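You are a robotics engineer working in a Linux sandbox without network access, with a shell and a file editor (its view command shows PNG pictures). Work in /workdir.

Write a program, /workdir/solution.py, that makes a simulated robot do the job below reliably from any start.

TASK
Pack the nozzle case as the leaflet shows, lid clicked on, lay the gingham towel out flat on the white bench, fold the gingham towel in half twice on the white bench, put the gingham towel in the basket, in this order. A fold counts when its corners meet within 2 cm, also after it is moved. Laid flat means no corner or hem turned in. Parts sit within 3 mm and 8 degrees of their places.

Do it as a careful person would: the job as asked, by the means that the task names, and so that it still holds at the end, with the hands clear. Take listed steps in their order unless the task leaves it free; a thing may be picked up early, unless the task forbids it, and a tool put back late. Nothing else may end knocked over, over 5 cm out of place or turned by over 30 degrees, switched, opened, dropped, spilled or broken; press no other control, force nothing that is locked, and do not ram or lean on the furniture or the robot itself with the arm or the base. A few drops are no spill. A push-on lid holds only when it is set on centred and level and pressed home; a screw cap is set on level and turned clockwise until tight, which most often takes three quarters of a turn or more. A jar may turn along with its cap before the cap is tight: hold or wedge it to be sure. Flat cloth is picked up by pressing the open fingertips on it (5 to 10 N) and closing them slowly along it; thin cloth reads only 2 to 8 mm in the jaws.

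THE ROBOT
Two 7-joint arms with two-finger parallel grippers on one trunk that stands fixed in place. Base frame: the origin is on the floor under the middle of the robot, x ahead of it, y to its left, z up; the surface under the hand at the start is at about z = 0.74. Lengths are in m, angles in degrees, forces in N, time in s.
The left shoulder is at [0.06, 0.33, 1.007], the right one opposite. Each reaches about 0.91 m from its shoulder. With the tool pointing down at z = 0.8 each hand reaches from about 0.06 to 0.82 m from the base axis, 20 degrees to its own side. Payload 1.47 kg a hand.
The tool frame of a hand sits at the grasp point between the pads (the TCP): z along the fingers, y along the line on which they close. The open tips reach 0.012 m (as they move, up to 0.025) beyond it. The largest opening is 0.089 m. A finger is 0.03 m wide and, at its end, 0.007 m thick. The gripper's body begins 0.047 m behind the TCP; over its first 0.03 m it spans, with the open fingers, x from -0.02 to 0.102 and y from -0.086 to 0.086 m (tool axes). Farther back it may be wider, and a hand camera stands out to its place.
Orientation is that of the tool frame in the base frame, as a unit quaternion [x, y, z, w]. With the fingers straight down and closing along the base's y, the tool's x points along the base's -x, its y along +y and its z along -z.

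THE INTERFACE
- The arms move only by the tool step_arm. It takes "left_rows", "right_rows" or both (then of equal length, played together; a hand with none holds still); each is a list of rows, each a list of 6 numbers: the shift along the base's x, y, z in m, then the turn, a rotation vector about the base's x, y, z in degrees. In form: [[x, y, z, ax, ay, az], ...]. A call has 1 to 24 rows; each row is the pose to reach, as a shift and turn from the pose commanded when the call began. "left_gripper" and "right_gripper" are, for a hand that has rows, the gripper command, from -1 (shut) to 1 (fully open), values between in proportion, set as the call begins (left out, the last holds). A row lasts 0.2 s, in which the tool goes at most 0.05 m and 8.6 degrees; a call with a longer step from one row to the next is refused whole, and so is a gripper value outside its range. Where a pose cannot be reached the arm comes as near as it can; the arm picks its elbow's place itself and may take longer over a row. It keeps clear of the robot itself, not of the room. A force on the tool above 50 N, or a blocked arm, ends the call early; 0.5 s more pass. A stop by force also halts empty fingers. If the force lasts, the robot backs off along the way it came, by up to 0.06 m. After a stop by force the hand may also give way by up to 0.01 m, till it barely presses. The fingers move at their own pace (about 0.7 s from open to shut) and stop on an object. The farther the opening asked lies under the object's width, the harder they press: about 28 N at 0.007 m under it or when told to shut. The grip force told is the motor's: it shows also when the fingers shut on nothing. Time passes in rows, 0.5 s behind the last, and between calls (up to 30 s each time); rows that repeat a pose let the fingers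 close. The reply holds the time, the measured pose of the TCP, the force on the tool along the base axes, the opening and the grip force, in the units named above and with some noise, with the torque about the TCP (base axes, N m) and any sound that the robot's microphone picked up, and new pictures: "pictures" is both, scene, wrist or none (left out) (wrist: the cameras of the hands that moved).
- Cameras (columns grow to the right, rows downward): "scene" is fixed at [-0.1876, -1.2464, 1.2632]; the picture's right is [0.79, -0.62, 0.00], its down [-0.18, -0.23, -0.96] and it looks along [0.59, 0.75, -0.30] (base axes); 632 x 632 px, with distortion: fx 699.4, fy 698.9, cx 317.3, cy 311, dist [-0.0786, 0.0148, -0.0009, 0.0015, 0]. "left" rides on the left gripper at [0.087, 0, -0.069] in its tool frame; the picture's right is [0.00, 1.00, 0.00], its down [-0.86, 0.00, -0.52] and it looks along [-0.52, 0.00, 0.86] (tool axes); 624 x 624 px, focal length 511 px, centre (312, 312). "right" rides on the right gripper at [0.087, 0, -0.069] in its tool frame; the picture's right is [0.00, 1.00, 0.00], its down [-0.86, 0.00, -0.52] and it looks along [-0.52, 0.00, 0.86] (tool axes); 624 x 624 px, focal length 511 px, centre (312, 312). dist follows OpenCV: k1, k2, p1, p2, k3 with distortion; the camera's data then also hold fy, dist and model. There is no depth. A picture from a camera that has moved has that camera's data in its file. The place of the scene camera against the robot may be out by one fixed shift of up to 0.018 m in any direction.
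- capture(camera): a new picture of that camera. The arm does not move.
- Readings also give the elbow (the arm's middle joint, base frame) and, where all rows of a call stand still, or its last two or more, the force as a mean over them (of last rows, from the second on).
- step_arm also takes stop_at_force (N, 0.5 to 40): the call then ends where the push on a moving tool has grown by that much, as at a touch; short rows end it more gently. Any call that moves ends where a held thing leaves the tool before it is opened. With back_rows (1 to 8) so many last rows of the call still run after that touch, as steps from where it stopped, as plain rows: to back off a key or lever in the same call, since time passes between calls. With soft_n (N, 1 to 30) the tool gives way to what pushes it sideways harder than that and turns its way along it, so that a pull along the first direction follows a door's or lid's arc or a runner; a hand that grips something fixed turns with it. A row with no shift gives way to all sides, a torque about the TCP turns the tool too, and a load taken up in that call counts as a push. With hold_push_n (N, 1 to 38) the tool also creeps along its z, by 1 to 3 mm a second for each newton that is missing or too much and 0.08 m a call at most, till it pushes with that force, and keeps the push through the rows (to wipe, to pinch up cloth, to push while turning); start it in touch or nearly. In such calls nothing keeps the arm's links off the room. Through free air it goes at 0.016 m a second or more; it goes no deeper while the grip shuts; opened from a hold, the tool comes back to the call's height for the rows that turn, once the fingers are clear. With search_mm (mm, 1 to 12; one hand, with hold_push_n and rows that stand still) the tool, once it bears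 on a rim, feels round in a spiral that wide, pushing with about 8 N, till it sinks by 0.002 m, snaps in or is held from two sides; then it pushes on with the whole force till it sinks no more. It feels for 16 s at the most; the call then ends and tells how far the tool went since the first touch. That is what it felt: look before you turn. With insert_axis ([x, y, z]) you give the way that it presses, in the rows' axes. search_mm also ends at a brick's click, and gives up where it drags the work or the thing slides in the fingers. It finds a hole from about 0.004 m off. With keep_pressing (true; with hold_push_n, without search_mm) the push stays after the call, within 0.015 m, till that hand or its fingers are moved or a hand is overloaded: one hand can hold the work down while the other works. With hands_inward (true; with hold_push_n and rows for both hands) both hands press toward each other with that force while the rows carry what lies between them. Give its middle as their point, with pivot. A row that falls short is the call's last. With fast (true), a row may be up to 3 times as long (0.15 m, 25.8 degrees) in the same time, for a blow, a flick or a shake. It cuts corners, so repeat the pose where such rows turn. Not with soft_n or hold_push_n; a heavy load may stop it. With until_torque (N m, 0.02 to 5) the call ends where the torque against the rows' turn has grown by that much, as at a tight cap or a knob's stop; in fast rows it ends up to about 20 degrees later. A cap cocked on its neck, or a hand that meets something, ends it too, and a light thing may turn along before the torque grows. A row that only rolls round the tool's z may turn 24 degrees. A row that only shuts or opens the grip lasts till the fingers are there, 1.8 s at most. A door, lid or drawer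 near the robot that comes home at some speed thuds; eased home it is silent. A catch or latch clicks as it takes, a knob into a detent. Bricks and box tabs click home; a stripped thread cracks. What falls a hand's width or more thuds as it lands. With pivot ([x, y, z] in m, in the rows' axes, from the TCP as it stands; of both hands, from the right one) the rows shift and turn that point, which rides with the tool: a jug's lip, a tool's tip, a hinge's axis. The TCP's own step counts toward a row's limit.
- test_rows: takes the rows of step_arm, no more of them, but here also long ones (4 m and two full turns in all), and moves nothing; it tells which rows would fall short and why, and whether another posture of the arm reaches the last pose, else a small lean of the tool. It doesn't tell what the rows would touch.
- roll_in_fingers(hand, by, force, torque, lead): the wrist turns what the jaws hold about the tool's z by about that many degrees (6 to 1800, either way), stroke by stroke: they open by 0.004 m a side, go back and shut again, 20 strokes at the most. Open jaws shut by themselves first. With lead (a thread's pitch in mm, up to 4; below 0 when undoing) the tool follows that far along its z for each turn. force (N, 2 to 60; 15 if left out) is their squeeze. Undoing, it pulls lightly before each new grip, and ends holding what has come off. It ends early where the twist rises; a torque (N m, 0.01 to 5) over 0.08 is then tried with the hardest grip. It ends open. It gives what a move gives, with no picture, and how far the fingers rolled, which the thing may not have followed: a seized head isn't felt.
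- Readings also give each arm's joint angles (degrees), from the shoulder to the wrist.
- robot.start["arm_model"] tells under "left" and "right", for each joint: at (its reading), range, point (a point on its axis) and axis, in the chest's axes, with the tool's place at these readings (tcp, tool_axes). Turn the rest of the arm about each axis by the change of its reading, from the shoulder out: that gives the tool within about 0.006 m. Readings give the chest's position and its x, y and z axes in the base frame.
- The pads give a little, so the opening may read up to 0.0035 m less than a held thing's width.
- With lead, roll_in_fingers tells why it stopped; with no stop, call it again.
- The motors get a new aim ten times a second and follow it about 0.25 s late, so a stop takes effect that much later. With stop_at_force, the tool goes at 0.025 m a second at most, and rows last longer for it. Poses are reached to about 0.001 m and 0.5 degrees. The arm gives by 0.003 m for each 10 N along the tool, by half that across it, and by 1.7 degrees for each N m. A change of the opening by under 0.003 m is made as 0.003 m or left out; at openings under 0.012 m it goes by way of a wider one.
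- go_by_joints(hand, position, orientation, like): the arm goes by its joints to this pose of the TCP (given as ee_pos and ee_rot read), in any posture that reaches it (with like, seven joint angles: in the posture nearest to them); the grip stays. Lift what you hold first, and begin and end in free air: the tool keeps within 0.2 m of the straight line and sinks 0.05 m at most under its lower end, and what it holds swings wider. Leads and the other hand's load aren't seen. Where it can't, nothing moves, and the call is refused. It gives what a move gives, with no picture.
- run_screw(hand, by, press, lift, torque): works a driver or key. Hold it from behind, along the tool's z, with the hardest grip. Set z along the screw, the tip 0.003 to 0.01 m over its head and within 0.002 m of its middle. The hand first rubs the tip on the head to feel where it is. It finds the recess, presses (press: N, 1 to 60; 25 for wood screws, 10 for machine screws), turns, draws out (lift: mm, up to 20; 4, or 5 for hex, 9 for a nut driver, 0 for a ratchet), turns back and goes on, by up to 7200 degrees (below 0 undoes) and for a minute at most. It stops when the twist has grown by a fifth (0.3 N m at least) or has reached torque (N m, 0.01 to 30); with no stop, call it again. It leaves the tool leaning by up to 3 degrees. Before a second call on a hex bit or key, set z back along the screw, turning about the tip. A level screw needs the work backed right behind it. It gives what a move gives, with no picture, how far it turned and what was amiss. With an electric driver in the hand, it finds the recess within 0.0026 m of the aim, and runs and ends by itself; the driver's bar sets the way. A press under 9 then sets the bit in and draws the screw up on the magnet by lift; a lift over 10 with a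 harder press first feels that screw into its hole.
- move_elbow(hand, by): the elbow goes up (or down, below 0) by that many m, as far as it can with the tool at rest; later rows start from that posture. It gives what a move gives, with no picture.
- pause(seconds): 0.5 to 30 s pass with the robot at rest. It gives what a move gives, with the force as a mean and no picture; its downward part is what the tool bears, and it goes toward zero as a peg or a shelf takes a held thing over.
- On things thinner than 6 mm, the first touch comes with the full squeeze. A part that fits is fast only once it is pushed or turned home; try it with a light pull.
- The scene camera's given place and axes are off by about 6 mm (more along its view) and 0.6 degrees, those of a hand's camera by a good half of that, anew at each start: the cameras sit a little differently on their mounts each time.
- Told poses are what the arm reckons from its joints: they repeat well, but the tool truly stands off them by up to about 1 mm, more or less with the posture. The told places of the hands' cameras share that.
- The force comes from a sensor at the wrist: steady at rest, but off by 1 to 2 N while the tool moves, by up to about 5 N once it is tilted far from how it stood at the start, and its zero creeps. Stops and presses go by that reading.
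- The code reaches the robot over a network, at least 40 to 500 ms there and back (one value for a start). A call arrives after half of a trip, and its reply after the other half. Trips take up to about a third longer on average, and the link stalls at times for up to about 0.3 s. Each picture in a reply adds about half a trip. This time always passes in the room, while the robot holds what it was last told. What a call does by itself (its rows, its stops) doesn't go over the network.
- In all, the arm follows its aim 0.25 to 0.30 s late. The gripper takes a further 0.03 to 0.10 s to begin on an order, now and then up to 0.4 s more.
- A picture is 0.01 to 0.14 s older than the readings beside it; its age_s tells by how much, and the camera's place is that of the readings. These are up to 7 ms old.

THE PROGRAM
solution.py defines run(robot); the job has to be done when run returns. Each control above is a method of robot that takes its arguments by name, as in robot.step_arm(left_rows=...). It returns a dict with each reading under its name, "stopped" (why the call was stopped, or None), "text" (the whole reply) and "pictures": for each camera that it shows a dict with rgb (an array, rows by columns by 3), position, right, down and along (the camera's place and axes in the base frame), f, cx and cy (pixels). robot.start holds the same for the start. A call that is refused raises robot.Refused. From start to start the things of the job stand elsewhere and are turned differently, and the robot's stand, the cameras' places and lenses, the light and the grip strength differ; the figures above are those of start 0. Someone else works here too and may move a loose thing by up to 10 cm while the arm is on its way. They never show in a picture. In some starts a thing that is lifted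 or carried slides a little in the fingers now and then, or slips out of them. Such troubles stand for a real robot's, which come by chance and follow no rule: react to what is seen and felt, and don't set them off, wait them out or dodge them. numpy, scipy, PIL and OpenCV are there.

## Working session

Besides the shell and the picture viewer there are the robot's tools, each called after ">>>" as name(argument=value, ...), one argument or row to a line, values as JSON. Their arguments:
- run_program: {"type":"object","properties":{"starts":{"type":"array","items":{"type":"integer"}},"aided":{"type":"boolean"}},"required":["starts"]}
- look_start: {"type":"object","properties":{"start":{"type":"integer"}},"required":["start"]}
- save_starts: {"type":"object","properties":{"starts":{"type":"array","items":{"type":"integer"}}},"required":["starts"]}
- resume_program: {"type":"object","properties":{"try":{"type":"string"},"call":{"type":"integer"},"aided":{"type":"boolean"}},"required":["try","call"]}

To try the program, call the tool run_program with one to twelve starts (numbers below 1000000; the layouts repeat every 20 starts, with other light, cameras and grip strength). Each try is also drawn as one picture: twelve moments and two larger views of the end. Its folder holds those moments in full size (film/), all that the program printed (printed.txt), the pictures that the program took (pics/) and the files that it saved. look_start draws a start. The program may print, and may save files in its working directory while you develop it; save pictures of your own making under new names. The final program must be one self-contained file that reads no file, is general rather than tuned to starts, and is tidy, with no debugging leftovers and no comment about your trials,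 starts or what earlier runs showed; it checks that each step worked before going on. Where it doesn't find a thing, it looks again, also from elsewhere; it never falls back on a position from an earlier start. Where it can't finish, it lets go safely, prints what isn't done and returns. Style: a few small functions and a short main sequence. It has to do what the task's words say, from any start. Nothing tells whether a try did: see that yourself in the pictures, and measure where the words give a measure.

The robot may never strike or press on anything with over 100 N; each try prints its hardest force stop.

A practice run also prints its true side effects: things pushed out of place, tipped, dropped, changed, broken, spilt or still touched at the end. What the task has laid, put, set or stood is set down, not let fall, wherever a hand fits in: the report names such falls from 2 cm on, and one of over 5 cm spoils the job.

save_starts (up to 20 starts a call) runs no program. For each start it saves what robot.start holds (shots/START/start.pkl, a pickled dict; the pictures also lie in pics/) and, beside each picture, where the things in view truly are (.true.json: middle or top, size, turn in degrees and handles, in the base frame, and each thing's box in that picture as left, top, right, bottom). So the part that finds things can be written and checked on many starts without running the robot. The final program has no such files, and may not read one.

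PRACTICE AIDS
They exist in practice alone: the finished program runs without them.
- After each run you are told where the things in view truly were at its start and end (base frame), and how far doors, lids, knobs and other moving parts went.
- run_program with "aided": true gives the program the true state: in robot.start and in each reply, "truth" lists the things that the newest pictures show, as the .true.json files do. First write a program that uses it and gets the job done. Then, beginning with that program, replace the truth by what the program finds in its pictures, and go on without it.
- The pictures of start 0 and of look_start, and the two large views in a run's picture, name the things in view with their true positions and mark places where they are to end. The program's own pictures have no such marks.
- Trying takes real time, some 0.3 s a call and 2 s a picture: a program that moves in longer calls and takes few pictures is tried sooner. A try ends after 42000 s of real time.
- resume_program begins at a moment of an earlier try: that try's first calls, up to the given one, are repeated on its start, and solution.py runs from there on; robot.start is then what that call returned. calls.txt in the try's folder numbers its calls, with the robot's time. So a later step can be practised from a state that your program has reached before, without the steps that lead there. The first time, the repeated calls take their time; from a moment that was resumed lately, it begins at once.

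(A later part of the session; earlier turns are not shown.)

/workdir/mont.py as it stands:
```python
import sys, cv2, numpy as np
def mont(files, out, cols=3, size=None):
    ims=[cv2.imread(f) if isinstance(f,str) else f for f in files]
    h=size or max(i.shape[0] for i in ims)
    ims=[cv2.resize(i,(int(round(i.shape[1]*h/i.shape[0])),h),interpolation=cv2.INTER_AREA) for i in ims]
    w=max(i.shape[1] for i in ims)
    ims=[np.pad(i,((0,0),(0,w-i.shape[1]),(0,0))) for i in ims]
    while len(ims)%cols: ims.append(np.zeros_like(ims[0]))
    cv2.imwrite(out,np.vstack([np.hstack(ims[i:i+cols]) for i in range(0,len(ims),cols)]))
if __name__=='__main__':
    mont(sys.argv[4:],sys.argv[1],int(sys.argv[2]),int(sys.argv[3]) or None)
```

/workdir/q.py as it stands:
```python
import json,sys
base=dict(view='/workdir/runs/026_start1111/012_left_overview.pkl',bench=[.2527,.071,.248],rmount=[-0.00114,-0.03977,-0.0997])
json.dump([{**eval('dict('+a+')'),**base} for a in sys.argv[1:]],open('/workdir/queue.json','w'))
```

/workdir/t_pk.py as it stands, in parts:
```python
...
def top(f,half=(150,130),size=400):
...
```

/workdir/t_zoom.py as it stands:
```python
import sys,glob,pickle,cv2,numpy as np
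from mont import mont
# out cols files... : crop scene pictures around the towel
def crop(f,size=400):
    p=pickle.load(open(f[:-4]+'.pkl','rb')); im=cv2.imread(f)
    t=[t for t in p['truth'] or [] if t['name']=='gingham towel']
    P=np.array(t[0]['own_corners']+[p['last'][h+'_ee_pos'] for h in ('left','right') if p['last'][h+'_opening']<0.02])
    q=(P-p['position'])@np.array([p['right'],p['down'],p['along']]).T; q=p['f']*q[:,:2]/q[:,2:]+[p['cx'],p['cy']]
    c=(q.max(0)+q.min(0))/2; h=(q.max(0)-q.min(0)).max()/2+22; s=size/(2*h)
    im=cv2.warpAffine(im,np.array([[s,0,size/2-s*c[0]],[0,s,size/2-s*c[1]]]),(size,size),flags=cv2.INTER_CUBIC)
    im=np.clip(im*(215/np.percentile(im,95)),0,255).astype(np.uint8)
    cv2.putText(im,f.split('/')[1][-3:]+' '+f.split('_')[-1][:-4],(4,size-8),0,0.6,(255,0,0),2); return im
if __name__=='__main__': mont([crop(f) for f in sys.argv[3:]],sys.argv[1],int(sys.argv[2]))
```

>>> run_program(
  starts=[1800,1805,1806,1808,1809,1811,1812,1813,1814,1816,1817,1818],
  aided=true,
)

```text
start 1800: the program ran to its end; ended at 420 s after 227 calls; force stops 0; side effects: none; picture: runs/112_start1800/film.png
truly, at the start (base frame, m): nozzle case middle [0.501, -0.333, 0.76], turned -76.0 degrees; large piping nozzle middle [0.403, -0.291, 0.764], turned -76.0 degrees; large piping nozzle middle [0.35, -0.348, 0.764], turned -76.0 degrees; large piping nozzle middle [0.424, -0.374, 0.764], turned -76.0 degrees; large piping nozzle middle [0.371, -0.431, 0.764], turned -76.0 degrees; small piping nozzle middle [0.34, -0.306, 0.759], turned -76.0 degrees; small piping nozzle middle [0.413, -0.332, 0.759], turned -76.0 degrees; small piping nozzle middle [0.361, -0.39, 0.759], turned -76.0 degrees; small piping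 nozzle middle [0.434, -0.416, 0.759], turned -76.0 degrees; nozzle case lid middle [0.584, -0.312, 0.769], turned -76.0 degrees; gingham towel middle [0.454, 0.023, 0.762], its own corners [[0.441, 0.047, 0.741], [0.523, -0.1, 0.745], [0.374, -0.082, 0.741], [0.417, 0.193, 0.761]], 21% lying open; white bench top [0.596, 0.045, 0.74], turned -90.0 degrees; draining tray middle [0.462, -0.342, 0.744], turned -76.0 degrees
truly, at the end (base frame, m): nozzle case middle [0.501, -0.333, 0.76], turned -76.0 degrees; large piping nozzle middle [0.403, -0.291, 0.764], turned -76.0 degrees; large piping nozzle middle [0.35, -0.348, 0.764], turned -76.0 degrees; large piping nozzle middle [0.424, -0.374, 0.764], turned -76.0 degrees; large piping nozzle middle [0.371, -0.431, 0.764], turned -76.0 degrees; small piping nozzle middle [0.34, -0.306, 0.759], turned -76.0 degrees; small piping nozzle middle [0.413, -0.332, 0.759], turned -76.0 degrees; small piping nozzle middle [0.361, -0.39, 0.759], turned -76.0 degrees; small piping nozzle middle [0.434, -0.416, 0.759], turned -76.0 degrees; nozzle case lid middle [0.584, -0.312, 0.769], turned -76.0 degrees; gingham towel middle [0.427, 0.483, 0.749], its own corners [[0.529, 0.396, 0.755], [0.534, 0.404, 0.756], [0.531, 0.402, 0.749], [0.529, 0.396, 0.753]], 26% lying open; white bench top [0.596, 0.045, 0.74], turned -90.0 degrees; basket top [0.435, 0.471, 0.745], turned -93.0 degrees; draining tray middle [0.462, -0.342, 0.744], turned -76.0 degrees; basket middle [0.435, 0.471, 0.762], turned -93.0 degrees; nozzle leaflet middle [0.783, 0.086, 0.873], turned -85.0 degrees
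The case is packed and shut, and the towel lies folded in the basket.

start 1805: the program ran to its end; ended at 538 s after 270 calls; force stops 0; side effects: none; picture: runs/112_start1805/film.png
truly, at the start (base frame, m): nozzle case middle [0.551, -0.38, 0.76], turned -90.0 degrees; large piping nozzle middle [0.466, -0.316, 0.764], turned -90.0 degrees; large piping nozzle middle [0.401, -0.359, 0.764], turned -90.0 degrees; large piping nozzle middle [0.466, -0.402, 0.764], turned -90.0 degrees; large piping nozzle middle [0.401, -0.445, 0.764], turned -90.0 degrees; small piping nozzle middle [0.401, -0.316, 0.759], turned -90.0 degrees; small piping nozzle middle [0.466, -0.359, 0.759], turned -90.0 degrees; small piping nozzle middle [0.401, -0.402, 0.759], turned -90.0 degrees; small piping nozzle middle [0.466, -0.445, 0.759], turned -90.0 degrees; nozzle case lid middle [0.636, -0.38, 0.769], turned -90.0 degrees; gingham towel middle [0.504, -0.027, 0.762], its own corners [[0.491, -0.003, 0.741], [0.573, -0.15, 0.745], [0.424, -0.132, 0.741], [0.467, 0.143, 0.761]], 21% lying open; white bench top [0.646, -0.005, 0.74], turned -90.0 degrees; basket top [0.498, 0.419, 0.745], turned -88.0 degrees
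truly, at the end (base frame, m): nozzle case middle [0.551, -0.38, 0.76], turned -90.0 degrees; large piping nozzle middle [0.466, -0.316, 0.764], turned -90.0 degrees; large piping nozzle middle [0.401, -0.359, 0.764], turned -90.0 degrees; large piping nozzle middle [0.466, -0.402, 0.764], turned -90.0 degrees; large piping nozzle middle [0.401, -0.445, 0.764], turned -90.0 degrees; small piping nozzle middle [0.401, -0.316, 0.759], turned -90.0 degrees; small piping nozzle middle [0.466, -0.359, 0.759], turned -90.0 degrees; small piping nozzle middle [0.401, -0.402, 0.759], turned -90.0 degrees; small piping nozzle middle [0.466, -0.445, 0.759], turned -90.0 degrees; nozzle case lid middle [0.636, -0.38, 0.769], turned -90.0 degrees; gingham towel middle [0.476, 0.432, 0.749], its own corners [[0.59, 0.359, 0.749], [0.593, 0.369, 0.751], [0.584, 0.363, 0.746], [0.586, 0.359, 0.748]], 26% lying open; basket top [0.498, 0.419, 0.745], turned -88.0 degrees; draining tray middle [0.511, -0.38, 0.744], turned -90.0 degrees; nozzle leaflet middle [0.816, -0.026, 0.873], turned -82.0 degrees; basket middle [0.498, 0.419, 0.762], turned -88.0 degrees
The case is packed and shut, and the towel lies folded in the basket.

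start 1806: the program ran to its end; ended at 641 s after 316 calls; force stops 0; side effects: nz towel is still touched; picture: runs/112_start1806/film.png
truly, at the start (base frame, m): nozzle case middle [0.503, -0.208, 0.76], turned -94.0 degrees; large piping nozzle middle [0.423, -0.138, 0.764], turned -94.0 degrees; large piping nozzle middle [0.355, -0.177, 0.764], turned -94.0 degrees; large piping nozzle middle [0.417, -0.224, 0.764], turned -94.0 degrees; large piping nozzle middle [0.35, -0.263, 0.764], turned -94.0 degrees; small piping nozzle middle [0.358, -0.134, 0.759], turned -94.0 degrees; small piping nozzle middle [0.42, -0.181, 0.759], turned -94.0 degrees; small piping nozzle middle [0.352, -0.22, 0.759], turned -94.0 degrees; small piping nozzle middle [0.415, -0.267, 0.759], turned -94.0 degrees; nozzle case lid middle [0.588, -0.213, 0.769], turned -94.0 degrees; gingham towel middle [0.454, 0.123, 0.762], its own corners [[0.441, 0.147, 0.741], [0.523, 0.0, 0.745], [0.374, 0.018, 0.741], [0.417, 0.293, 0.761]], 21% lying open; white bench top [0.596, 0.145, 0.74], turned -90.0 degrees; basket top [0.476, 0.564, 0.745], turned -90.0 degrees; draining tray middle [0.464, -0.205, 0.744], turned -94.0 degrees
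truly, at the end (base frame, m): nozzle case middle [0.504, -0.21, 0.76], turned -93.0 degrees; large piping nozzle middle [0.422, -0.141, 0.764], turned -93.0 degrees; large piping nozzle middle [0.355, -0.181, 0.764], turned -93.0 degrees; large piping nozzle middle [0.418, -0.227, 0.764], turned -93.0 degrees; large piping nozzle middle [0.351, -0.267, 0.764], turned -93.0 degrees; small piping nozzle middle [0.357, -0.138, 0.759], turned -93.0 degrees; small piping nozzle middle [0.42, -0.184, 0.759], turned -93.0 degrees; small piping nozzle middle [0.353, -0.224, 0.759], turned -93.0 degrees; small piping nozzle middle [0.416, -0.27, 0.759], turned -93.0 degrees; nozzle case lid middle [0.589, -0.214, 0.769], turned -93.0 degrees; gingham towel middle [0.443, 0.161, 0.742], its own corners [[0.289, 0.399, 0.741], [0.291, -0.074, 0.744], [0.574, -0.075, 0.751], [0.574, 0.379, 0.77]], 95% lying open; white bench top [0.596, 0.145, 0.74], turned -90.0 degrees; draining tray middle [0.464, -0.208, 0.744], turned -93.0 degrees; basket middle [0.476, 0.564, 0.762], turned -90.0 degrees; purple t-shirt middle [0.787, 0.565, 0.776], its own corners (two of the hem, then the upper outer ends) [[0.798, 0.486, 0.745], [0.785, 0.558, 0.745], [0.884, 0.618, 0.745], [0.714, 0.506, 0.745]], the middle of its top edge [0.807, 0.65, 0.749], 21% lying open; washing tub middle [0.798, 0.562, 0.782], turned 3.0 degrees
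timeout

start 1808: the program ran to its end; ended at 433 s after 249 calls; force stops 0; side effects: none; picture: runs/112_start1808/film.png
truly, at the start (base frame, m): nozzle case middle [0.501, -0.28, 0.76], turned -90.0 degrees; large piping nozzle middle [0.416, -0.216, 0.764], turned -90.0 degrees; large piping nozzle middle [0.351, -0.259, 0.764], turned -90.0 degrees; large piping nozzle middle [0.416, -0.302, 0.764], turned -90.0 degrees; large piping nozzle middle [0.351, -0.345, 0.764], turned -90.0 degrees; small piping nozzle middle [0.351, -0.216, 0.759], turned -90.0 degrees; small piping nozzle middle [0.416, -0.259, 0.759], turned -90.0 degrees; small piping nozzle middle [0.351, -0.302, 0.759], turned -90.0 degrees; small piping nozzle middle [0.416, -0.345, 0.759], turned -90.0 degrees; nozzle case lid middle [0.586, -0.28, 0.769], turned -90.0 degrees; gingham towel middle [0.454, 0.073, 0.762], its own corners [[0.441, 0.097, 0.741], [0.523, -0.05, 0.745], [0.374, -0.032, 0.741], [0.417, 0.243, 0.761]], 21% lying open; white bench top [0.596, 0.095, 0.74], turned -90.0 degrees; basket top [0.427, 0.479, 0.745], turned -92.0 degrees; draining tray middle [0.461, -0.28, 0.744], turned -90.0 degrees
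truly, at the end (base frame, m): nozzle case middle [0.501, -0.28, 0.76], turned -90.0 degrees; large piping nozzle middle [0.416, -0.216, 0.764], turned -90.0 degrees; large piping nozzle middle [0.351, -0.259, 0.764], turned -90.0 degrees; large piping nozzle middle [0.416, -0.302, 0.764], turned -90.0 degrees; large piping nozzle middle [0.351, -0.345, 0.764], turned -90.0 degrees; small piping nozzle middle [0.351, -0.216, 0.759], turned -90.0 degrees; small piping nozzle middle [0.416, -0.259, 0.759], turned -90.0 degrees; small piping nozzle middle [0.416, -0.345, 0.759], turned -90.0 degrees; nozzle case lid middle [0.586, -0.28, 0.769], turned -90.0 degrees; gingham towel middle [0.412, 0.497, 0.75], its own corners [[0.513, 0.406, 0.746], [0.516, 0.413, 0.748], [0.518, 0.433, 0.748], [0.516, 0.428, 0.748]], 26% lying open; white bench top [0.596, 0.095, 0.74], turned -90.0 degrees; basket top [0.427, 0.479, 0.745], turned -92.0 degrees; draining tray middle [0.461, -0.28, 0.744], turned -90.0 degrees; nozzle leaflet middle [0.785, 0.098, 0.873], turned -98.0 degrees; basket middle [0.427, 0.479, 0.762], turned -92.0 degrees
The case is packed and shut, and the towel lies folded in the basket.

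start 1809: the program ran to its end; ended at 451 s after 276 calls; force stops 0; side effects: none; picture: runs/112_start1809/film.png
truly, at the start (base frame, m): nozzle case middle [0.552, -0.368, 0.76], turned -88.0 degrees; large piping nozzle middle [0.465, -0.306, 0.764], turned -88.0 degrees; large piping nozzle middle [0.401, -0.352, 0.764], turned -88.0 degrees; large piping nozzle middle [0.468, -0.392, 0.764], turned -88.0 degrees; large piping nozzle middle [0.405, -0.438, 0.764], turned -88.0 degrees; small piping nozzle middle [0.4, -0.309, 0.759], turned -88.0 degrees; small piping nozzle middle [0.466, -0.349, 0.759], turned -88.0 degrees; small piping nozzle middle [0.403, -0.395, 0.759], turned -88.0 degrees; small piping nozzle middle [0.47, -0.435, 0.759], turned -88.0 degrees; nozzle case lid middle [0.637, -0.364, 0.769], turned -88.0 degrees; gingham towel middle [0.504, -0.027, 0.762], its own corners [[0.491, -0.003, 0.741], [0.573, -0.15, 0.745], [0.424, -0.132, 0.741], [0.467, 0.143, 0.761]], 21% lying open; white bench top [0.646, -0.005, 0.74], turned -90.0 degrees; basket top [0.512, 0.389, 0.745], turned -90.0 degrees; draining tray middle [0.512, -0.369, 0.744], turned -88.0 degrees; nozzle leaflet middle [0.817, 0.024, 0.873], turned -92.0 degrees
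truly, at the end (base frame, m): nozzle case middle [0.552, -0.368, 0.76], turned -88.0 degrees; large piping nozzle middle [0.465, -0.306, 0.764], turned -88.0 degrees; large piping nozzle middle [0.401, -0.352, 0.764], turned -88.0 degrees; large piping nozzle middle [0.468, -0.392, 0.764], turned -88.0 degrees; large piping nozzle middle [0.405, -0.438, 0.764], turned -88.0 degrees; small piping nozzle middle [0.4, -0.309, 0.759], turned -88.0 degrees; small piping nozzle middle [0.466, -0.349, 0.759], turned -88.0 degrees; small piping nozzle middle [0.403, -0.395, 0.759], turned -88.0 degrees; small piping nozzle middle [0.47, -0.435, 0.759], turned -88.0 degrees; nozzle case lid middle [0.637, -0.364, 0.769], turned -88.0 degrees; gingham towel middle [0.501, 0.394, 0.749], its own corners [[0.611, 0.314, 0.752], [0.613, 0.321, 0.753], [0.608, 0.319, 0.746], [0.61, 0.314, 0.75]], 26% lying open; white bench top [0.646, -0.005, 0.74], turned -90.0 degrees; basket top [0.512, 0.389, 0.745], turned -90.0 degrees; draining tray middle [0.512, -0.369, 0.744], turned -88.0 degrees; basket middle [0.512, 0.389, 0.762], turned -90.0 degrees; nozzle leaflet middle [0.817, 0.024, 0.873], turned -92.0 degrees
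The case is packed and shut, and the towel lies folded in the basket.

start 1811: the program ran to its end; ended at 489 s after 289 calls; force stops 0; side effects: none; picture: runs/112_start1811/film.png
truly, at the start (base frame, m): nozzle case middle [0.501, -0.28, 0.76], turned -90.0 degrees; large piping nozzle middle [0.416, -0.215, 0.764], turned -90.0 degrees; large piping nozzle middle [0.351, -0.258, 0.764], turned -90.0 degrees; large piping nozzle middle [0.416, -0.301, 0.764], turned -90.0 degrees; large piping nozzle middle [0.351, -0.344, 0.764], turned -90.0 degrees; small piping nozzle middle [0.351, -0.215, 0.759], turned -90.0 degrees; small piping nozzle middle [0.416, -0.258, 0.759], turned -90.0 degrees; small piping nozzle middle [0.351, -0.301, 0.759], turned -90.0 degrees; small piping nozzle middle [0.416, -0.344, 0.759], turned -90.0 degrees; nozzle case lid middle [0.586, -0.28, 0.769], turned -90.0 degrees; gingham towel middle [0.454, 0.073, 0.762], its own corners [[0.441, 0.098, 0.741], [0.523, -0.05, 0.745], [0.374, -0.032, 0.741], [0.417, 0.243, 0.761]], 21% lying open; white bench top [0.596, 0.095, 0.74], turned -90.0 degrees; basket top [0.441, 0.455, 0.745], turned -99.0 degrees; draining tray middle [0.461, -0.28, 0.744], turned -90.0 degrees
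truly, at the end (base frame, m): nozzle case middle [0.501, -0.28, 0.76], turned -90.0 degrees; large piping nozzle middle [0.416, -0.216, 0.764], turned -90.0 degrees; large piping nozzle middle [0.351, -0.259, 0.764], turned -90.0 degrees; large piping nozzle middle [0.416, -0.302, 0.764], turned -90.0 degrees; large piping nozzle middle [0.351, -0.345, 0.764], turned -90.0 degrees; small piping nozzle middle [0.351, -0.216, 0.759], turned -90.0 degrees; small piping nozzle middle [0.416, -0.259, 0.759], turned -90.0 degrees; small piping nozzle middle [0.416, -0.345, 0.759], turned -90.0 degrees; nozzle case lid middle [0.586, -0.28, 0.769], turned -90.0 degrees; gingham towel middle [0.43, 0.46, 0.749], its own corners [[0.521, 0.362, 0.757], [0.514, 0.381, 0.765], [0.523, 0.363, 0.75], [0.523, 0.362, 0.756]], 26% lying open; white bench top [0.596, 0.095, 0.74], turned -90.0 degrees; basket top [0.441, 0.455, 0.745], turned -99.0 degrees; draining tray middle [0.461, -0.28, 0.744], turned -90.0 degrees; basket middle [0.441, 0.455, 0.762], turned -99.0 degrees; nozzle leaflet middle [0.78, 0.11, 0.873], turned -105.0 degrees
The case is packed and shut, and the towel lies folded in the basket.

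start 1812: the program ran to its end; ended at 641 s after 328 calls; force stops 0; side effects: nz towel is still touched; picture: runs/112_start1812/film.png
truly, at the start (base frame, m): nozzle case middle [0.605, -0.347, 0.76], turned -91.0 degrees; large piping nozzle middle [0.521, -0.281, 0.764], turned -91.0 degrees; large piping nozzle middle [0.455, -0.323, 0.764], turned -91.0 degrees; large piping nozzle middle [0.52, -0.367, 0.764], turned -91.0 degrees; large piping nozzle middle [0.454, -0.409, 0.764], turned -91.0 degrees; small piping nozzle middle [0.456, -0.28, 0.759], turned -91.0 degrees; small piping nozzle middle [0.52, -0.324, 0.759], turned -91.0 degrees; small piping nozzle middle [0.455, -0.366, 0.759], turned -91.0 degrees; small piping nozzle middle [0.519, -0.41, 0.759], turned -91.0 degrees; nozzle case lid middle [0.69, -0.348, 0.769], turned -91.0 degrees; gingham towel middle [0.554, -0.027, 0.762], its own corners [[0.541, -0.003, 0.741], [0.623, -0.15, 0.745], [0.474, -0.132, 0.741], [0.517, 0.143, 0.761]], 21% lying open; white bench top [0.696, -0.005, 0.74], turned -90.0 degrees; basket top [0.534, 0.402, 0.745], turned -83.0 degrees; draining tray middle [0.565, -0.346, 0.744], turned -91.0 degrees; nozzle leaflet middle [0.863, -0.004, 0.873], turned -85.0 degrees
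truly, at the end (base frame, m): nozzle case middle [0.605, -0.347, 0.76], turned -91.0 degrees; large piping nozzle middle [0.521, -0.281, 0.764], turned -91.0 degrees; large piping nozzle middle [0.455, -0.323, 0.764], turned -91.0 degrees; large piping nozzle middle [0.52, -0.367, 0.764], turned -91.0 degrees; large piping nozzle middle [0.454, -0.409, 0.764], turned -91.0 degrees; small piping nozzle middle [0.456, -0.28, 0.759], turned -91.0 degrees; small piping nozzle middle [0.52, -0.324, 0.759], turned -91.0 degrees; small piping nozzle middle [0.455, -0.366, 0.759], turned -91.0 degrees; small piping nozzle middle [0.519, -0.41, 0.759], turned -91.0 degrees; nozzle case lid middle [0.69, -0.348, 0.769], turned -91.0 degrees; gingham towel middle [0.568, 0.005, 0.932], its own corners [[0.563, 0.243, 0.794], [0.557, -0.192, 0.78], [0.565, -0.184, 1.081], [0.565, 0.215, 1.072]], 13% lying open; white bench top [0.696, -0.005, 0.74], turned -90.0 degrees; basket top [0.534, 0.403, 0.745], turned -83.0 degrees; draining tray middle [0.565, -0.346, 0.744], turned -91.0 degrees; basket middle [0.534, 0.403, 0.762], turned -83.0 degrees; nozzle leaflet middle [0.863, -0.004, 0.873], turned -85.0 degrees
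timeout

start 1813: the program ran to its end; ended at 640 s after 356 calls; force stops 0; side effects: none; picture: runs/112_start1813/film.png
truly, at the start (base frame, m): nozzle case middle [0.453, -0.385, 0.76], turned -93.0 degrees; large piping nozzle middle [0.372, -0.316, 0.764], turned -93.0 degrees; large piping nozzle middle [0.305, -0.355, 0.764], turned -93.0 degrees; large piping nozzle middle [0.367, -0.402, 0.764], turned -93.0 degrees; large piping nozzle middle [0.3, -0.441, 0.764], turned -93.0 degrees; small piping nozzle middle [0.307, -0.312, 0.759], turned -93.0 degrees; small piping nozzle middle [0.37, -0.359, 0.759], turned -93.0 degrees; small piping nozzle middle [0.302, -0.398, 0.759], turned -93.0 degrees; small piping nozzle middle [0.365, -0.445, 0.759], turned -93.0 degrees; nozzle case lid middle [0.538, -0.39, 0.769], turned -93.0 degrees; gingham towel middle [0.404, -0.027, 0.762], its own corners [[0.391, -0.003, 0.741], [0.473, -0.15, 0.745], [0.324, -0.132, 0.741], [0.367, 0.143, 0.761]], 21% lying open; white bench top [0.546, -0.005, 0.74], turned -90.0 degrees; draining tray middle [0.413, -0.383, 0.744], turned -93.0 degrees; nozzle leaflet middle [0.716, -0.041, 0.873], turned -84.0 degrees; basket middle [0.399, 0.371, 0.762], turned -89.0 degrees
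truly, at the end (base frame, m): nozzle case middle [0.454, -0.386, 0.76], turned -93.0 degrees; large piping nozzle middle [0.342, -0.312, 0.764], turned -92.0 degrees; large piping nozzle middle [0.305, -0.357, 0.764], turned -93.0 degrees; large piping nozzle middle [0.368, -0.403, 0.764], turned -93.0 degrees; large piping nozzle middle [0.3, -0.443, 0.764], turned -93.0 degrees; small piping nozzle middle [0.307, -0.314, 0.759], turned -93.0 degrees; small piping nozzle middle [0.37, -0.36, 0.759], turned -93.0 degrees; small piping nozzle middle [0.303, -0.4, 0.759], turned -93.0 degrees; small piping nozzle middle [0.365, -0.446, 0.759], turned -93.0 degrees; nozzle case lid middle [0.538, -0.39, 0.769], turned -93.0 degrees; gingham towel middle [0.327, -0.083, 0.741], its own corners [[0.247, 0.158, 0.741], [0.181, -0.271, 0.738], [0.461, -0.252, 0.75], [0.488, 0.134, 0.757]], 82% lying open; white bench top [0.546, -0.005, 0.74], turned -90.0 degrees; draining tray middle [0.414, -0.384, 0.744], turned -93.0 degrees; basket middle [0.399, 0.371, 0.762], turned -89.0 degrees; nozzle leaflet middle [0.716, -0.041, 0.873], turned -84.0 degrees; purple t-shirt middle [0.703, 0.413, 0.776], its own corners (two of the hem, then the upper outer ends) [[0.71, 0.333, 0.745], [0.701, 0.406, 0.745], [0.803, 0.461, 0.745], [0.628, 0.358, 0.745]], the middle of its top edge [0.728, 0.497, 0.749], 21% lying open
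timeout

start 1814: the program ran to its end; ended at 438 s after 226 calls; force stops 0; side effects: none; picture: runs/112_start1814/film.png
truly, at the start (base frame, m): nozzle case middle [0.651, -0.28, 0.76], turned -90.0 degrees; large piping nozzle middle [0.566, -0.216, 0.764], turned -90.0 degrees; large piping nozzle middle [0.501, -0.259, 0.764], turned -90.0 degrees; large piping nozzle middle [0.566, -0.302, 0.764], turned -90.0 degrees; large piping nozzle middle [0.501, -0.345, 0.764], turned -90.0 degrees; small piping nozzle middle [0.501, -0.216, 0.759], turned -90.0 degrees; small piping nozzle middle [0.566, -0.259, 0.759], turned -90.0 degrees; small piping nozzle middle [0.501, -0.302, 0.759], turned -90.0 degrees; small piping nozzle middle [0.566, -0.345, 0.759], turned -90.0 degrees; nozzle case lid middle [0.736, -0.28, 0.769], turned -90.0 degrees; gingham towel middle [0.604, 0.073, 0.762], its own corners [[0.591, 0.097, 0.741], [0.673, -0.05, 0.745], [0.524, -0.032, 0.741], [0.567, 0.243, 0.761]], 21% lying open; white bench top [0.746, 0.095, 0.74], turned -90.0 degrees; draining tray middle [0.611, -0.28, 0.744], turned -90.0 degrees
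truly, at the end (base frame, m): nozzle case middle [0.651, -0.28, 0.76], turned -90.0 degrees; large piping nozzle middle [0.566, -0.216, 0.764], turned -90.0 degrees; large piping nozzle middle [0.501, -0.259, 0.764], turned -90.0 degrees; large piping nozzle middle [0.566, -0.302, 0.764], turned -90.0 degrees; large piping nozzle middle [0.501, -0.345, 0.764], turned -90.0 degrees; small piping nozzle middle [0.501, -0.216, 0.759], turned -90.0 degrees; small piping nozzle middle [0.566, -0.259, 0.759], turned -90.0 degrees; small piping nozzle middle [0.501, -0.302, 0.759], turned -90.0 degrees; small piping nozzle middle [0.566, -0.345, 0.759], turned -90.0 degrees; nozzle case lid middle [0.736, -0.28, 0.769], turned -90.0 degrees; gingham towel middle [0.583, 0.498, 0.749], its own corners [[0.696, 0.424, 0.755], [0.695, 0.435, 0.764], [0.698, 0.428, 0.749], [0.698, 0.426, 0.755]], 26% lying open; white bench top [0.746, 0.095, 0.74], turned -90.0 degrees; basket top [0.591, 0.497, 0.745], turned -88.0 degrees; draining tray middle [0.611, -0.28, 0.744], turned -90.0 degrees; basket middle [0.591, 0.497, 0.762], turned -88.0 degrees
The case is packed and shut, and the towel lies folded in the basket.

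start 1816: the program ran to its end; ended at 630 s after 371 calls; force stops 0; side effects: none; picture: runs/112_start1816/film.png
truly, at the start (base frame, m): nozzle case middle [0.601, -0.38, 0.76], turned -90.0 degrees; large piping nozzle middle [0.516, -0.316, 0.764], turned -90.0 degrees; large piping nozzle middle [0.451, -0.359, 0.764], turned -90.0 degrees; large piping nozzle middle [0.516, -0.402, 0.764], turned -90.0 degrees; large piping nozzle middle [0.451, -0.445, 0.764], turned -90.0 degrees; small piping nozzle middle [0.451, -0.316, 0.759], turned -90.0 degrees; small piping nozzle middle [0.516, -0.359, 0.759], turned -90.0 degrees; small piping nozzle middle [0.451, -0.402, 0.759], turned -90.0 degrees; small piping nozzle middle [0.516, -0.445, 0.759], turned -90.0 degrees; nozzle case lid middle [0.686, -0.38, 0.769], turned -90.0 degrees; gingham towel middle [0.554, -0.027, 0.762], its own corners [[0.541, -0.003, 0.741], [0.623, -0.15, 0.745], [0.474, -0.132, 0.741], [0.517, 0.143, 0.761]], 21% lying open; white bench top [0.696, -0.005, 0.74], turned -90.0 degrees; draining tray middle [0.561, -0.38, 0.744], turned -90.0 degrees
truly, at the end (base frame, m): nozzle case middle [0.601, -0.38, 0.76], turned -90.0 degrees; large piping nozzle middle [0.516, -0.316, 0.764], turned -90.0 degrees; large piping nozzle middle [0.451, -0.359, 0.764], turned -90.0 degrees; large piping nozzle middle [0.516, -0.402, 0.764], turned -90.0 degrees; large piping nozzle middle [0.451, -0.445, 0.764], turned -90.0 degrees; small piping nozzle middle [0.451, -0.316, 0.759], turned -90.0 degrees; small piping nozzle middle [0.516, -0.359, 0.759], turned -90.0 degrees; small piping nozzle middle [0.451, -0.402, 0.759], turned -90.0 degrees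; small piping nozzle middle [0.516, -0.445, 0.759], turned -90.0 degrees; nozzle case lid middle [0.686, -0.38, 0.769], turned -90.0 degrees; gingham towel middle [0.502, 0.104, 0.75], its own corners [[0.572, 0.007, 0.745], [0.57, 0.008, 0.747], [0.571, 0.01, 0.741], [0.569, 0.006, 0.744]], 17% lying open; white bench top [0.696, -0.005, 0.74], turned -90.0 degrees; basket top [0.541, 0.351, 0.745], turned -99.0 degrees; draining tray middle [0.561, -0.38, 0.744], turned -90.0 degrees; basket middle [0.541, 0.351, 0.762], turned -99.0 degrees; nozzle leaflet middle [0.901, -0.041, 0.873], turned -83.0 degrees
Stopped: the towel does not lie folded on the bench or in the basket. Not done: put it in the basket.

start 1817: the program ran to its end; ended at 424 s after 224 calls; force stops 0; side effects: none; picture: runs/112_start1817/film.png
truly, at the start (base frame, m): nozzle case middle [0.552, -0.269, 0.76], turned -89.0 degrees; large piping nozzle middle [0.466, -0.206, 0.764], turned -89.0 degrees; large piping nozzle middle [0.402, -0.25, 0.764], turned -89.0 degrees; large piping nozzle middle [0.467, -0.292, 0.764], turned -89.0 degrees; large piping nozzle middle [0.403, -0.336, 0.764], turned -89.0 degrees; small piping nozzle middle [0.401, -0.207, 0.759], turned -89.0 degrees; small piping nozzle middle [0.467, -0.249, 0.759], turned -89.0 degrees; small piping nozzle middle [0.402, -0.293, 0.759], turned -89.0 degrees; small piping nozzle middle [0.468, -0.335, 0.759], turned -89.0 degrees; nozzle case lid middle [0.637, -0.268, 0.769], turned -89.0 degrees; gingham towel middle [0.504, 0.073, 0.762], its own corners [[0.491, 0.097, 0.741], [0.573, -0.05, 0.745], [0.424, -0.032, 0.741], [0.467, 0.243, 0.761]], 21% lying open; white bench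 top [0.646, 0.095, 0.74], turned -90.0 degrees; draining tray middle [0.512, -0.27, 0.744], turned -89.0 degrees; nozzle leaflet middle [0.86, 0.108, 0.873], turned -93.0 degrees
truly, at the end (base frame, m): nozzle case middle [0.552, -0.269, 0.76], turned -89.0 degrees; large piping nozzle middle [0.466, -0.206, 0.764], turned -89.0 degrees; large piping nozzle middle [0.402, -0.25, 0.764], turned -89.0 degrees; large piping nozzle middle [0.467, -0.292, 0.764], turned -89.0 degrees; large piping nozzle middle [0.403, -0.336, 0.764], turned -89.0 degrees; small piping nozzle middle [0.401, -0.207, 0.759], turned -89.0 degrees; small piping nozzle middle [0.467, -0.249, 0.759], turned -89.0 degrees; small piping nozzle middle [0.402, -0.293, 0.759], turned -89.0 degrees; small piping nozzle middle [0.468, -0.335, 0.759], turned -89.0 degrees; nozzle case lid middle [0.637, -0.268, 0.769], turned -89.0 degrees; gingham towel middle [0.495, 0.456, 0.749], its own corners [[0.607, 0.381, 0.753], [0.605, 0.388, 0.754], [0.607, 0.387, 0.75], [0.609, 0.383, 0.753]], 26% lying open; white bench top [0.646, 0.095, 0.74], turned -90.0 degrees; basket top [0.499, 0.455, 0.745], turned -88.0 degrees; draining tray middle [0.512, -0.27, 0.744], turned -89.0 degrees; basket middle [0.499, 0.455, 0.762], turned -88.0 degrees
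The case is packed and shut, and the towel lies folded in the basket.

start 1818: the program ran to its end; ended at 401 s after 226 calls; force stops 0; side effects: none; picture: runs/112_start1818/film.png
truly, at the start (base frame, m): nozzle case middle [0.45, -0.24, 0.76], turned -89.0 degrees; large piping nozzle middle [0.365, -0.176, 0.764], turned -89.0 degrees; large piping nozzle middle [0.3, -0.22, 0.764], turned -89.0 degrees; large piping nozzle middle [0.366, -0.262, 0.764], turned -89.0 degrees; small piping nozzle middle [0.3, -0.177, 0.759], turned -89.0 degrees; small piping nozzle middle [0.365, -0.219, 0.759], turned -89.0 degrees; small piping nozzle middle [0.301, -0.263, 0.759], turned -89.0 degrees; small piping nozzle middle [0.366, -0.305, 0.759], turned -89.0 degrees; nozzle case lid middle [0.535, -0.239, 0.769], turned -89.0 degrees; gingham towel middle [0.404, 0.123, 0.762], its own corners [[0.391, 0.147, 0.741], [0.473, 0.0, 0.745], [0.324, 0.018, 0.741], [0.367, 0.293, 0.761]], 21% lying open; white bench top [0.546, 0.145, 0.74], turned -90.0 degrees; basket top [0.413, 0.528, 0.745], turned -89.0 degrees; draining tray middle [0.41, -0.24, 0.744], turned -89.0 degrees; nozzle leaflet middle [0.714, 0.114, 0.873], turned -99.0 degrees; basket middle [0.413, 0.528, 0.762], turned -89.0 degrees
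truly, at the end (base frame, m): nozzle case middle [0.45, -0.24, 0.76], turned -89.0 degrees; large piping nozzle middle [0.365, -0.176, 0.764], turned -89.0 degrees; large piping nozzle middle [0.3, -0.22, 0.764], turned -89.0 degrees; large piping nozzle middle [0.366, -0.262, 0.764], turned -89.0 degrees; large piping nozzle middle [0.301, -0.306, 0.764], turned -89.0 degrees; small piping nozzle middle [0.365, -0.219, 0.759], turned -89.0 degrees; small piping nozzle middle [0.301, -0.263, 0.759], turned -89.0 degrees; nozzle case lid middle [0.535, -0.239, 0.769], turned -89.0 degrees; gingham towel middle [0.404, 0.532, 0.749], its own corners [[0.517, 0.456, 0.754], [0.519, 0.465, 0.755], [0.515, 0.458, 0.75], [0.517, 0.458, 0.752]], 26% lying open; basket top [0.413, 0.528, 0.745], turned -89.0 degrees; draining tray middle [0.41, -0.24, 0.744], turned -89.0 degrees; nozzle leaflet middle [0.714, 0.114, 0.873], turned -99.0 degrees; basket middle [0.413, 0.528, 0.762], turned -89.0 degrees
The case is packed and shut, and the towel lies folded in the basket.
```

```bash
cd /workdir && python3 sum4.py 112
```

```text
1800 start:.21 f1:.93 n1:.99 sq-4>27(21) flat:.96 
   once y153,161,-155,-159 x6,3,-3,-5 z3,4,4,13 Y2.9 X7.2 pull[.36@25] LAID 9/13 y0,4,0,-3 x0,3,0,-2 z14,16,4,14 cr3.5/3.2 end4.1 BASKET 9/10 y-4,4,2,-4 x-2,3,0,-2 z15,16,9,13
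1805 start:.21 f1:.96 n1:1 sq-2>27(18) flat:.97 
   once y155,161,-157,-158 x5,2,-5,-1 z4,4,1,8 Y3.5 X6.7 pull[.36@25] LAID 11/13 y-2,4,2,-3 x2,6,-6,-2 z6,7,1,4 cr3.5/3.5 end4.1 BASKET 12/13 y-4,6,0,-4 x2,5,-4,-2 z9,11,6,8
1806 start:.21 f1:.80 n1:.89 n-1:.91 n1:.91 f1:.81 n1:.92 f1:.99 !flatten the towel does not lie flat n1:.98 !TIMEOUT
1808 start:.21 f1:.83 n1:.98 sq3>16(9) flat:.99 
   once y156,159,-156,-159 x3,1,-3,0 z4,4,4,11 Y2.7 X5.9 pull[.33@22] LAID 10/10 y-5,-3,5,2 x-2,2,0,2 z4,6,3,5 cr3.1/3.5 end3.5 BASKET 27/28 y-14,-7,13,8 x-3,0,2,0 z6,8,8,8
1809 start:.21 f1:.83 n1:.94 sq-4>26(20) flat:.96 
   once y154,160,-156,-158 x5,2,-4,-3 z3,2,2,6 Y3.7 X6.4 pull[-.07@27] LAID 10/20 y2,5,-2,-5 x-1,2,-1,0 z18,19,1,9 cr3.7/2.3 end3.9 BASKET 8/9 y-3,4,2,-3 x0,2,-2,0 z12,13,6,10
1811 start:.21 f1:.86 n1:.99 sq-1>16(3) flat:.97 
   once y156,156,-155,-157 x2,-2,-1,1 z8,1,7,12 Y3.6 X6.8 pull[.06@22] LAID 17/22 y-4,11,-3,-5 x-1,-3,1,2 z12,21,5,11 cr11.2/2.9 cr3.6/2.9 end3.6 BASKET 21/25 y-5,14,-4,-5 x1,-6,3,3 z17,25,10,16
1812 start:.21 f1:.88 n1:.90 n-1:.93 n1:.93 f1:.93 n1:.91 !TIMEOUT
1813 start:.21 f1:.86 [pd] n1missmiss:.90 [pd] n1missmiss:.90 n1:.90 f1:.82 n1:.90 [pd] wipedmiss:.91 f1:.77 !flatten the towel does not lie flat n1:.82 [pd] wipedmiss:.82 !TIMEOUT
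1814 start:.21 f1:.89 n1:.99 sq4>9(6) flat:.99 
   once y156,158,-156,-158 x2,3,-5,1 z6,1,4,8 Y2.7 X6.6 pull[-.08@25] LAID 10/22 y-3,7,-1,-3 x-1,0,-3,3 z12,23,3,11 cr3.9/2.0 end3.9 BASKET 11/17 y-4,7,0,-2 x-1,-2,1,1 z15,24,9,15
1816 start:.21 f1:.98 n1:1 n-1:.99 sq-9>18(20) flat:.96 
   once y154,161,-155,-161 x6,1,-3,-3 z7,9,3,6 Y4.2 X6.8 pull[.43@27] LAID 7/8 y2,1,0,-4 x2,0,-2,-2 z7,9,1,6 cr3.0/4.2 fold2miss:.16 !stow the towel does not lie folded on the bench  fold2miss:.16 !stow the towel does not lie folded on the bench 
1817 start:.21 f1:.95 n1:1 sq-2>18(11) flat:.98 
   once y154,158,-153,-158 x4,-1,-2,0 z12,12,5,9 Y2.7 X5.9 pull[.15@24] LAID 5/6 y-2,2,2,-2 x-1,0,-1,2 z10,10,6,9 cr3.5/1.9 end3.5 BASKET 7/7 y-4,3,2,-2 x0,-2,0,2 z13,14,10,13
1818 start:.21 f1:.85 n1:1 sq-2>22(16) flat:.97 
   once y155,159,-157,-157 x5,3,-6,-3 z3,3,4,11 Y2.7 X7.1 pull[.07@29] LAID 12/15 y-2,7,-3,-3 x0,3,-3,0 z11,14,4,8 cr4.0/2.1 end4.0 BASKET 9/9 y-3,6,-1,-1 x0,2,-2,0 z14,15,10,12
```

```bash
cd /workdir
cat t_pk.py | head -30; for s in 1806 1812 1813; do echo $s; grep -E "^(STATE|STEP|SETBACK)" runs/112_start$s/log.txt | cut -c1-110 | head -24; done
```

```text
import sys,glob,pickle,cv2,numpy as np
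from mont import mont
from t_zoom import crop
exec(open('/workdir/final_050.py').read())
def top(f,half=(150,130),size=400):
    p=pickle.load(open(f[:-4]+'.pkl','rb')); p['rgb']=cv2.imread(f)[...,::-1]
    v=View(p,np.array(p['last']['left_ee_pos']),p['mount'][0]); t=[t for t in p['truth'] if t['name']=='gingham towel'][0]
    c=np.array(t['centre'][:2]); n=size; h=max(half)/1000
    g=np.mgrid[:n,:n].transpose(1,2,0)/n*2-1; pts=at_height(c-g*h,BENCH+.006)
    im=cv2.remap(cv2.imread(f),np.float32(v.project(pts)),None,cv2.INTER_CUBIC); im=np.clip(im*(215/np.percentile(im,95)),0,255).astype(np.uint8)
    for k,q in enumerate(t['own_corners']):
        u=((c-q[:2])/h+1)/2*n; cv2.putText(im,str(k),(int(u[1])-3,int(u[0])+3),0,.35,(255,0,0),1)
    cv2.putText(im,f.split('/')[1][-4:]+' '+f.split('/')[-1][:3],(4,size-8),0,0.6,(255,0,0),2); return im
if __name__=='__main__':
    ims=[]
    for d in sys.argv[2:]:
        F=sorted(glob.glob(f'runs/{d}/*.png')); k=max(i for i,f in enumerate(F) if 'laid2' in f)
        ims+=[crop(F[k-2]),crop(F[k-1]),crop(F[k]),top(F[k+1])]
    mont(ims,sys.argv[1],4)
1806
STEP flatten 29.3
STATE start [280, 154, 316, 30] [12, 15, 8, 17] 0.213
STATE spreadf1 [446, 281, 410, 275] [4, 2, 4, 20] 0.804
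STATE wiped [452, 272, 409, 273] [2, 3, 10, 21] 0.816
STATE spreadn1 [447, 313, 402, 313] [3, 2, 9, 2] 0.893
STATE wiped [445, 316, 430, 314] [2, 4, 3, 2] 0.922
STATE wiped [443, 315, 430, 314] [2, 4, 2, 2] 0.923
STATE spreadn-1 [448, 306, 422, 307] [2, 2, 6, 6] 0.911
STATE wiped [440, 308, 431, 312] [2, 4, 4, 3] 0.913
STATE spreadn1 [437, 312, 429, 305] [9, 4, 3, 2] 0.914
STATE wiped [444, 316, 433, 310] [6, 2, 1, 3] 0.924
STATE spreadf1 [418, 285, 443, 287] [6, 6, 5, 1] 0.816
STATE wiped [427, 284, 444, 286] [5, 6, 5, 1] 0.823
STATE spreadn1 [416, 310, 446, 307] [9, 7, 4, 4] 0.921
STATE wiped [414, 321, 441, 313] [5, 1, 2, 4] 0.920
STATE spreadf1 [472, 308, 458, 312] [5, 3, 4, 8] 0.992
STATE wiped [473, 312, 460, 309] [5, 2, 4, 7] 0.996
SETBACK flatten Setback('the towel does not lie flat')
STEP flatten 531.7
STATE wiped [474, 310, 459, 309] [5, 3, 4, 7] 0.994
STATE spreadn1 [481, 292, 471, 297] [3, 7, 6, 6] 0.987
STATE wiped [474, 294, 473, 311] [7, 10, 6, 5] 1.005
1812
STEP flatten 27.4
STATE start [279, 160, 315, 32] [14, 11, 7, 16] 0.212
STATE spreadf1 [457, 287, 413, 315] [3, 11, 5, 4] 0.882
STATE wiped [454, 305, 423, 315] [2, 6, 2, 3] 0.920
STATE spreadn1 [454, 306, 411, 311] [4, 4, 7, 3] 0.901
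STATE wiped [437, 313, 442, 319] [5, 1, 5, 3] 0.936
STATE wiped [443, 315, 441, 316] [4, 2, 4, 2] 0.939
STATE spreadn-1 [446, 311, 432, 308] [3, 3, 2, 13] 0.935
STATE tease3 [445, 314, 443, 318] [2, 4, 3, 2] 0.946
STATE wiped [445, 314, 445, 319] [3, 3, 4, 2] 0.944
STATE spreadn1 [439, 314, 441, 311] [4, 5, 5, 1] 0.936
STATE wiped [438, 315, 448, 318] [3, 1, 4, 1] 0.943
STATE spreadf1 [433, 316, 444, 312] [4, 6, 4, 2] 0.935
STATE wiped [435, 286, 425, 311] [4, 22, 6, 2] 0.905
STATE spreadn1 [439, 299, 446, 306] [9, 5, 3, 2] 0.919
STATE wiped [446, 314, 445, 292] [17, 4, 3, 2] 0.936
STATE wiped [447, 313, 445, 291] [16, 5, 3, 2] 0.936
STATE tease0 [446, 314, 445, 287] [19, 4, 3, 2] 0.935
STATE wiped [444, 319, 444, 289] [18, 3, 3, 2] 0.937
1813
STEP flatten 23.6
STATE start [280, 158, 315, 32] [14, 11, 7, 15] 0.211
STATE spreadf1 [425, 308, 402, 312] [4, 3, 1, 3] 0.864
STATE wiped [427, 311, 425, 313] [1, 6, 3, 2] 0.901
STEP put_down 118.7
STATE spreadn1missmiss [428, 309, 426, 312] [1, 5, 3, 3] 0.901
STEP put_down 139.2
STATE spreadn1missmiss [427, 310, 426, 312] [1, 5, 3, 3] 0.900
STATE spreadn1 [427, 313, 426, 312] [3, 3, 4, 3] 0.903
STATE wiped [423, 308, 430, 316] [3, 7, 5, 3] 0.901
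STATE spreadf1 [432, 272, 431, 287] [4, 7, 8, 1] 0.825
STATE wiped [434, 260, 426, 285] [4, 16, 7, 1] 0.817
STATE spreadn1 [434, 278, 431, 308] [6, 15, 5, 2] 0.900
STATE tease1 [429, 295, 431, 309] [5, 9, 4, 1] 0.903
STEP put_down 396.8
STATE wipedmiss [429, 299, 432, 312] [4, 10, 5, 2] 0.911
STATE spreadf1 [437, 260, 436, 270] [3, 2, 5, 2] 0.772
STATE wiped [436, 265, 436, 263] [2, 3, 6, 2] 0.756
SETBACK flatten Setback('the towel does not lie flat')
STEP flatten 496.6
STATE wiped [434, 267, 436, 263] [2, 2, 5, 1] 0.755
STATE spreadn1 [428, 299, 433, 280] [1, 10, 1, 5] 0.822
STATE wiped [413, 296, 431, 277] [1, 15, 2, 7] 0.826
STATE wiped [415, 298, 433, 276] [1, 15, 0, 5] 0.828
```

```bash
cd /workdir && cat > t_tv.py <<'E'
import sys,glob,cv2,numpy as np
from t_pk import top
# t_tv.py size half cols RUN:idx,idx ... (idx into the overview pictures)
size,half,c=map(int,sys.argv[1:4]); ims=[]
for a in sys.argv[4:]:
    d,I=a.split(':'); F=sorted(glob.glob(f'runs/{d}*/[0-9]*_left_overview.png'))
    for i in I.split(','): ims.append(top(F[int(i)],(half,half),size))
ims+=[ims[0]*0]*(-len(ims)%c)
cv2.imwrite('v/a.png',np.vstack([np.hstack(ims[i:i+c]) for i in range(0,len(ims),c)]))
E
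for s in 1806 1812 1813; do ls runs/112_start$s | grep "png" | head -22 | tr '\n' ' ' | sed 's/.png//g;s/left_overview/O/g;s/scene_//g'; echo; done
```

```text
001_O 002_O 003_O 004_O 005_O 006_O 007_O 008_O 009_O 010_O 011_O 012_O 013_O 014_O 015_O 016_O 017_O 018_O 019_O 020_O 021_O 022_O 
001_O 002_O 003_O 004_O 005_O 006_O 007_O 008_O 009_O 010_O 011_O 012_O 013_O 014_O 015_O 016_O 017_O 018_O 019_O 020_O film 
001_O 002_O 003_O 004_O 005_O 006_O 007_O 008_O 009_O 010_O 011_O 012_O 013_O 014_O 015_O 016_O 017_O 018_O 019_O 020_O 021_O 022_O 
```

```bash
cd /workdir && python3 t_tv.py 300 270 5 112_start1806:2,3,4,5,8 112_start1812:2,3,4,5,8 112_start1813:2,3,4,5,7
```

```text
(no output)
```

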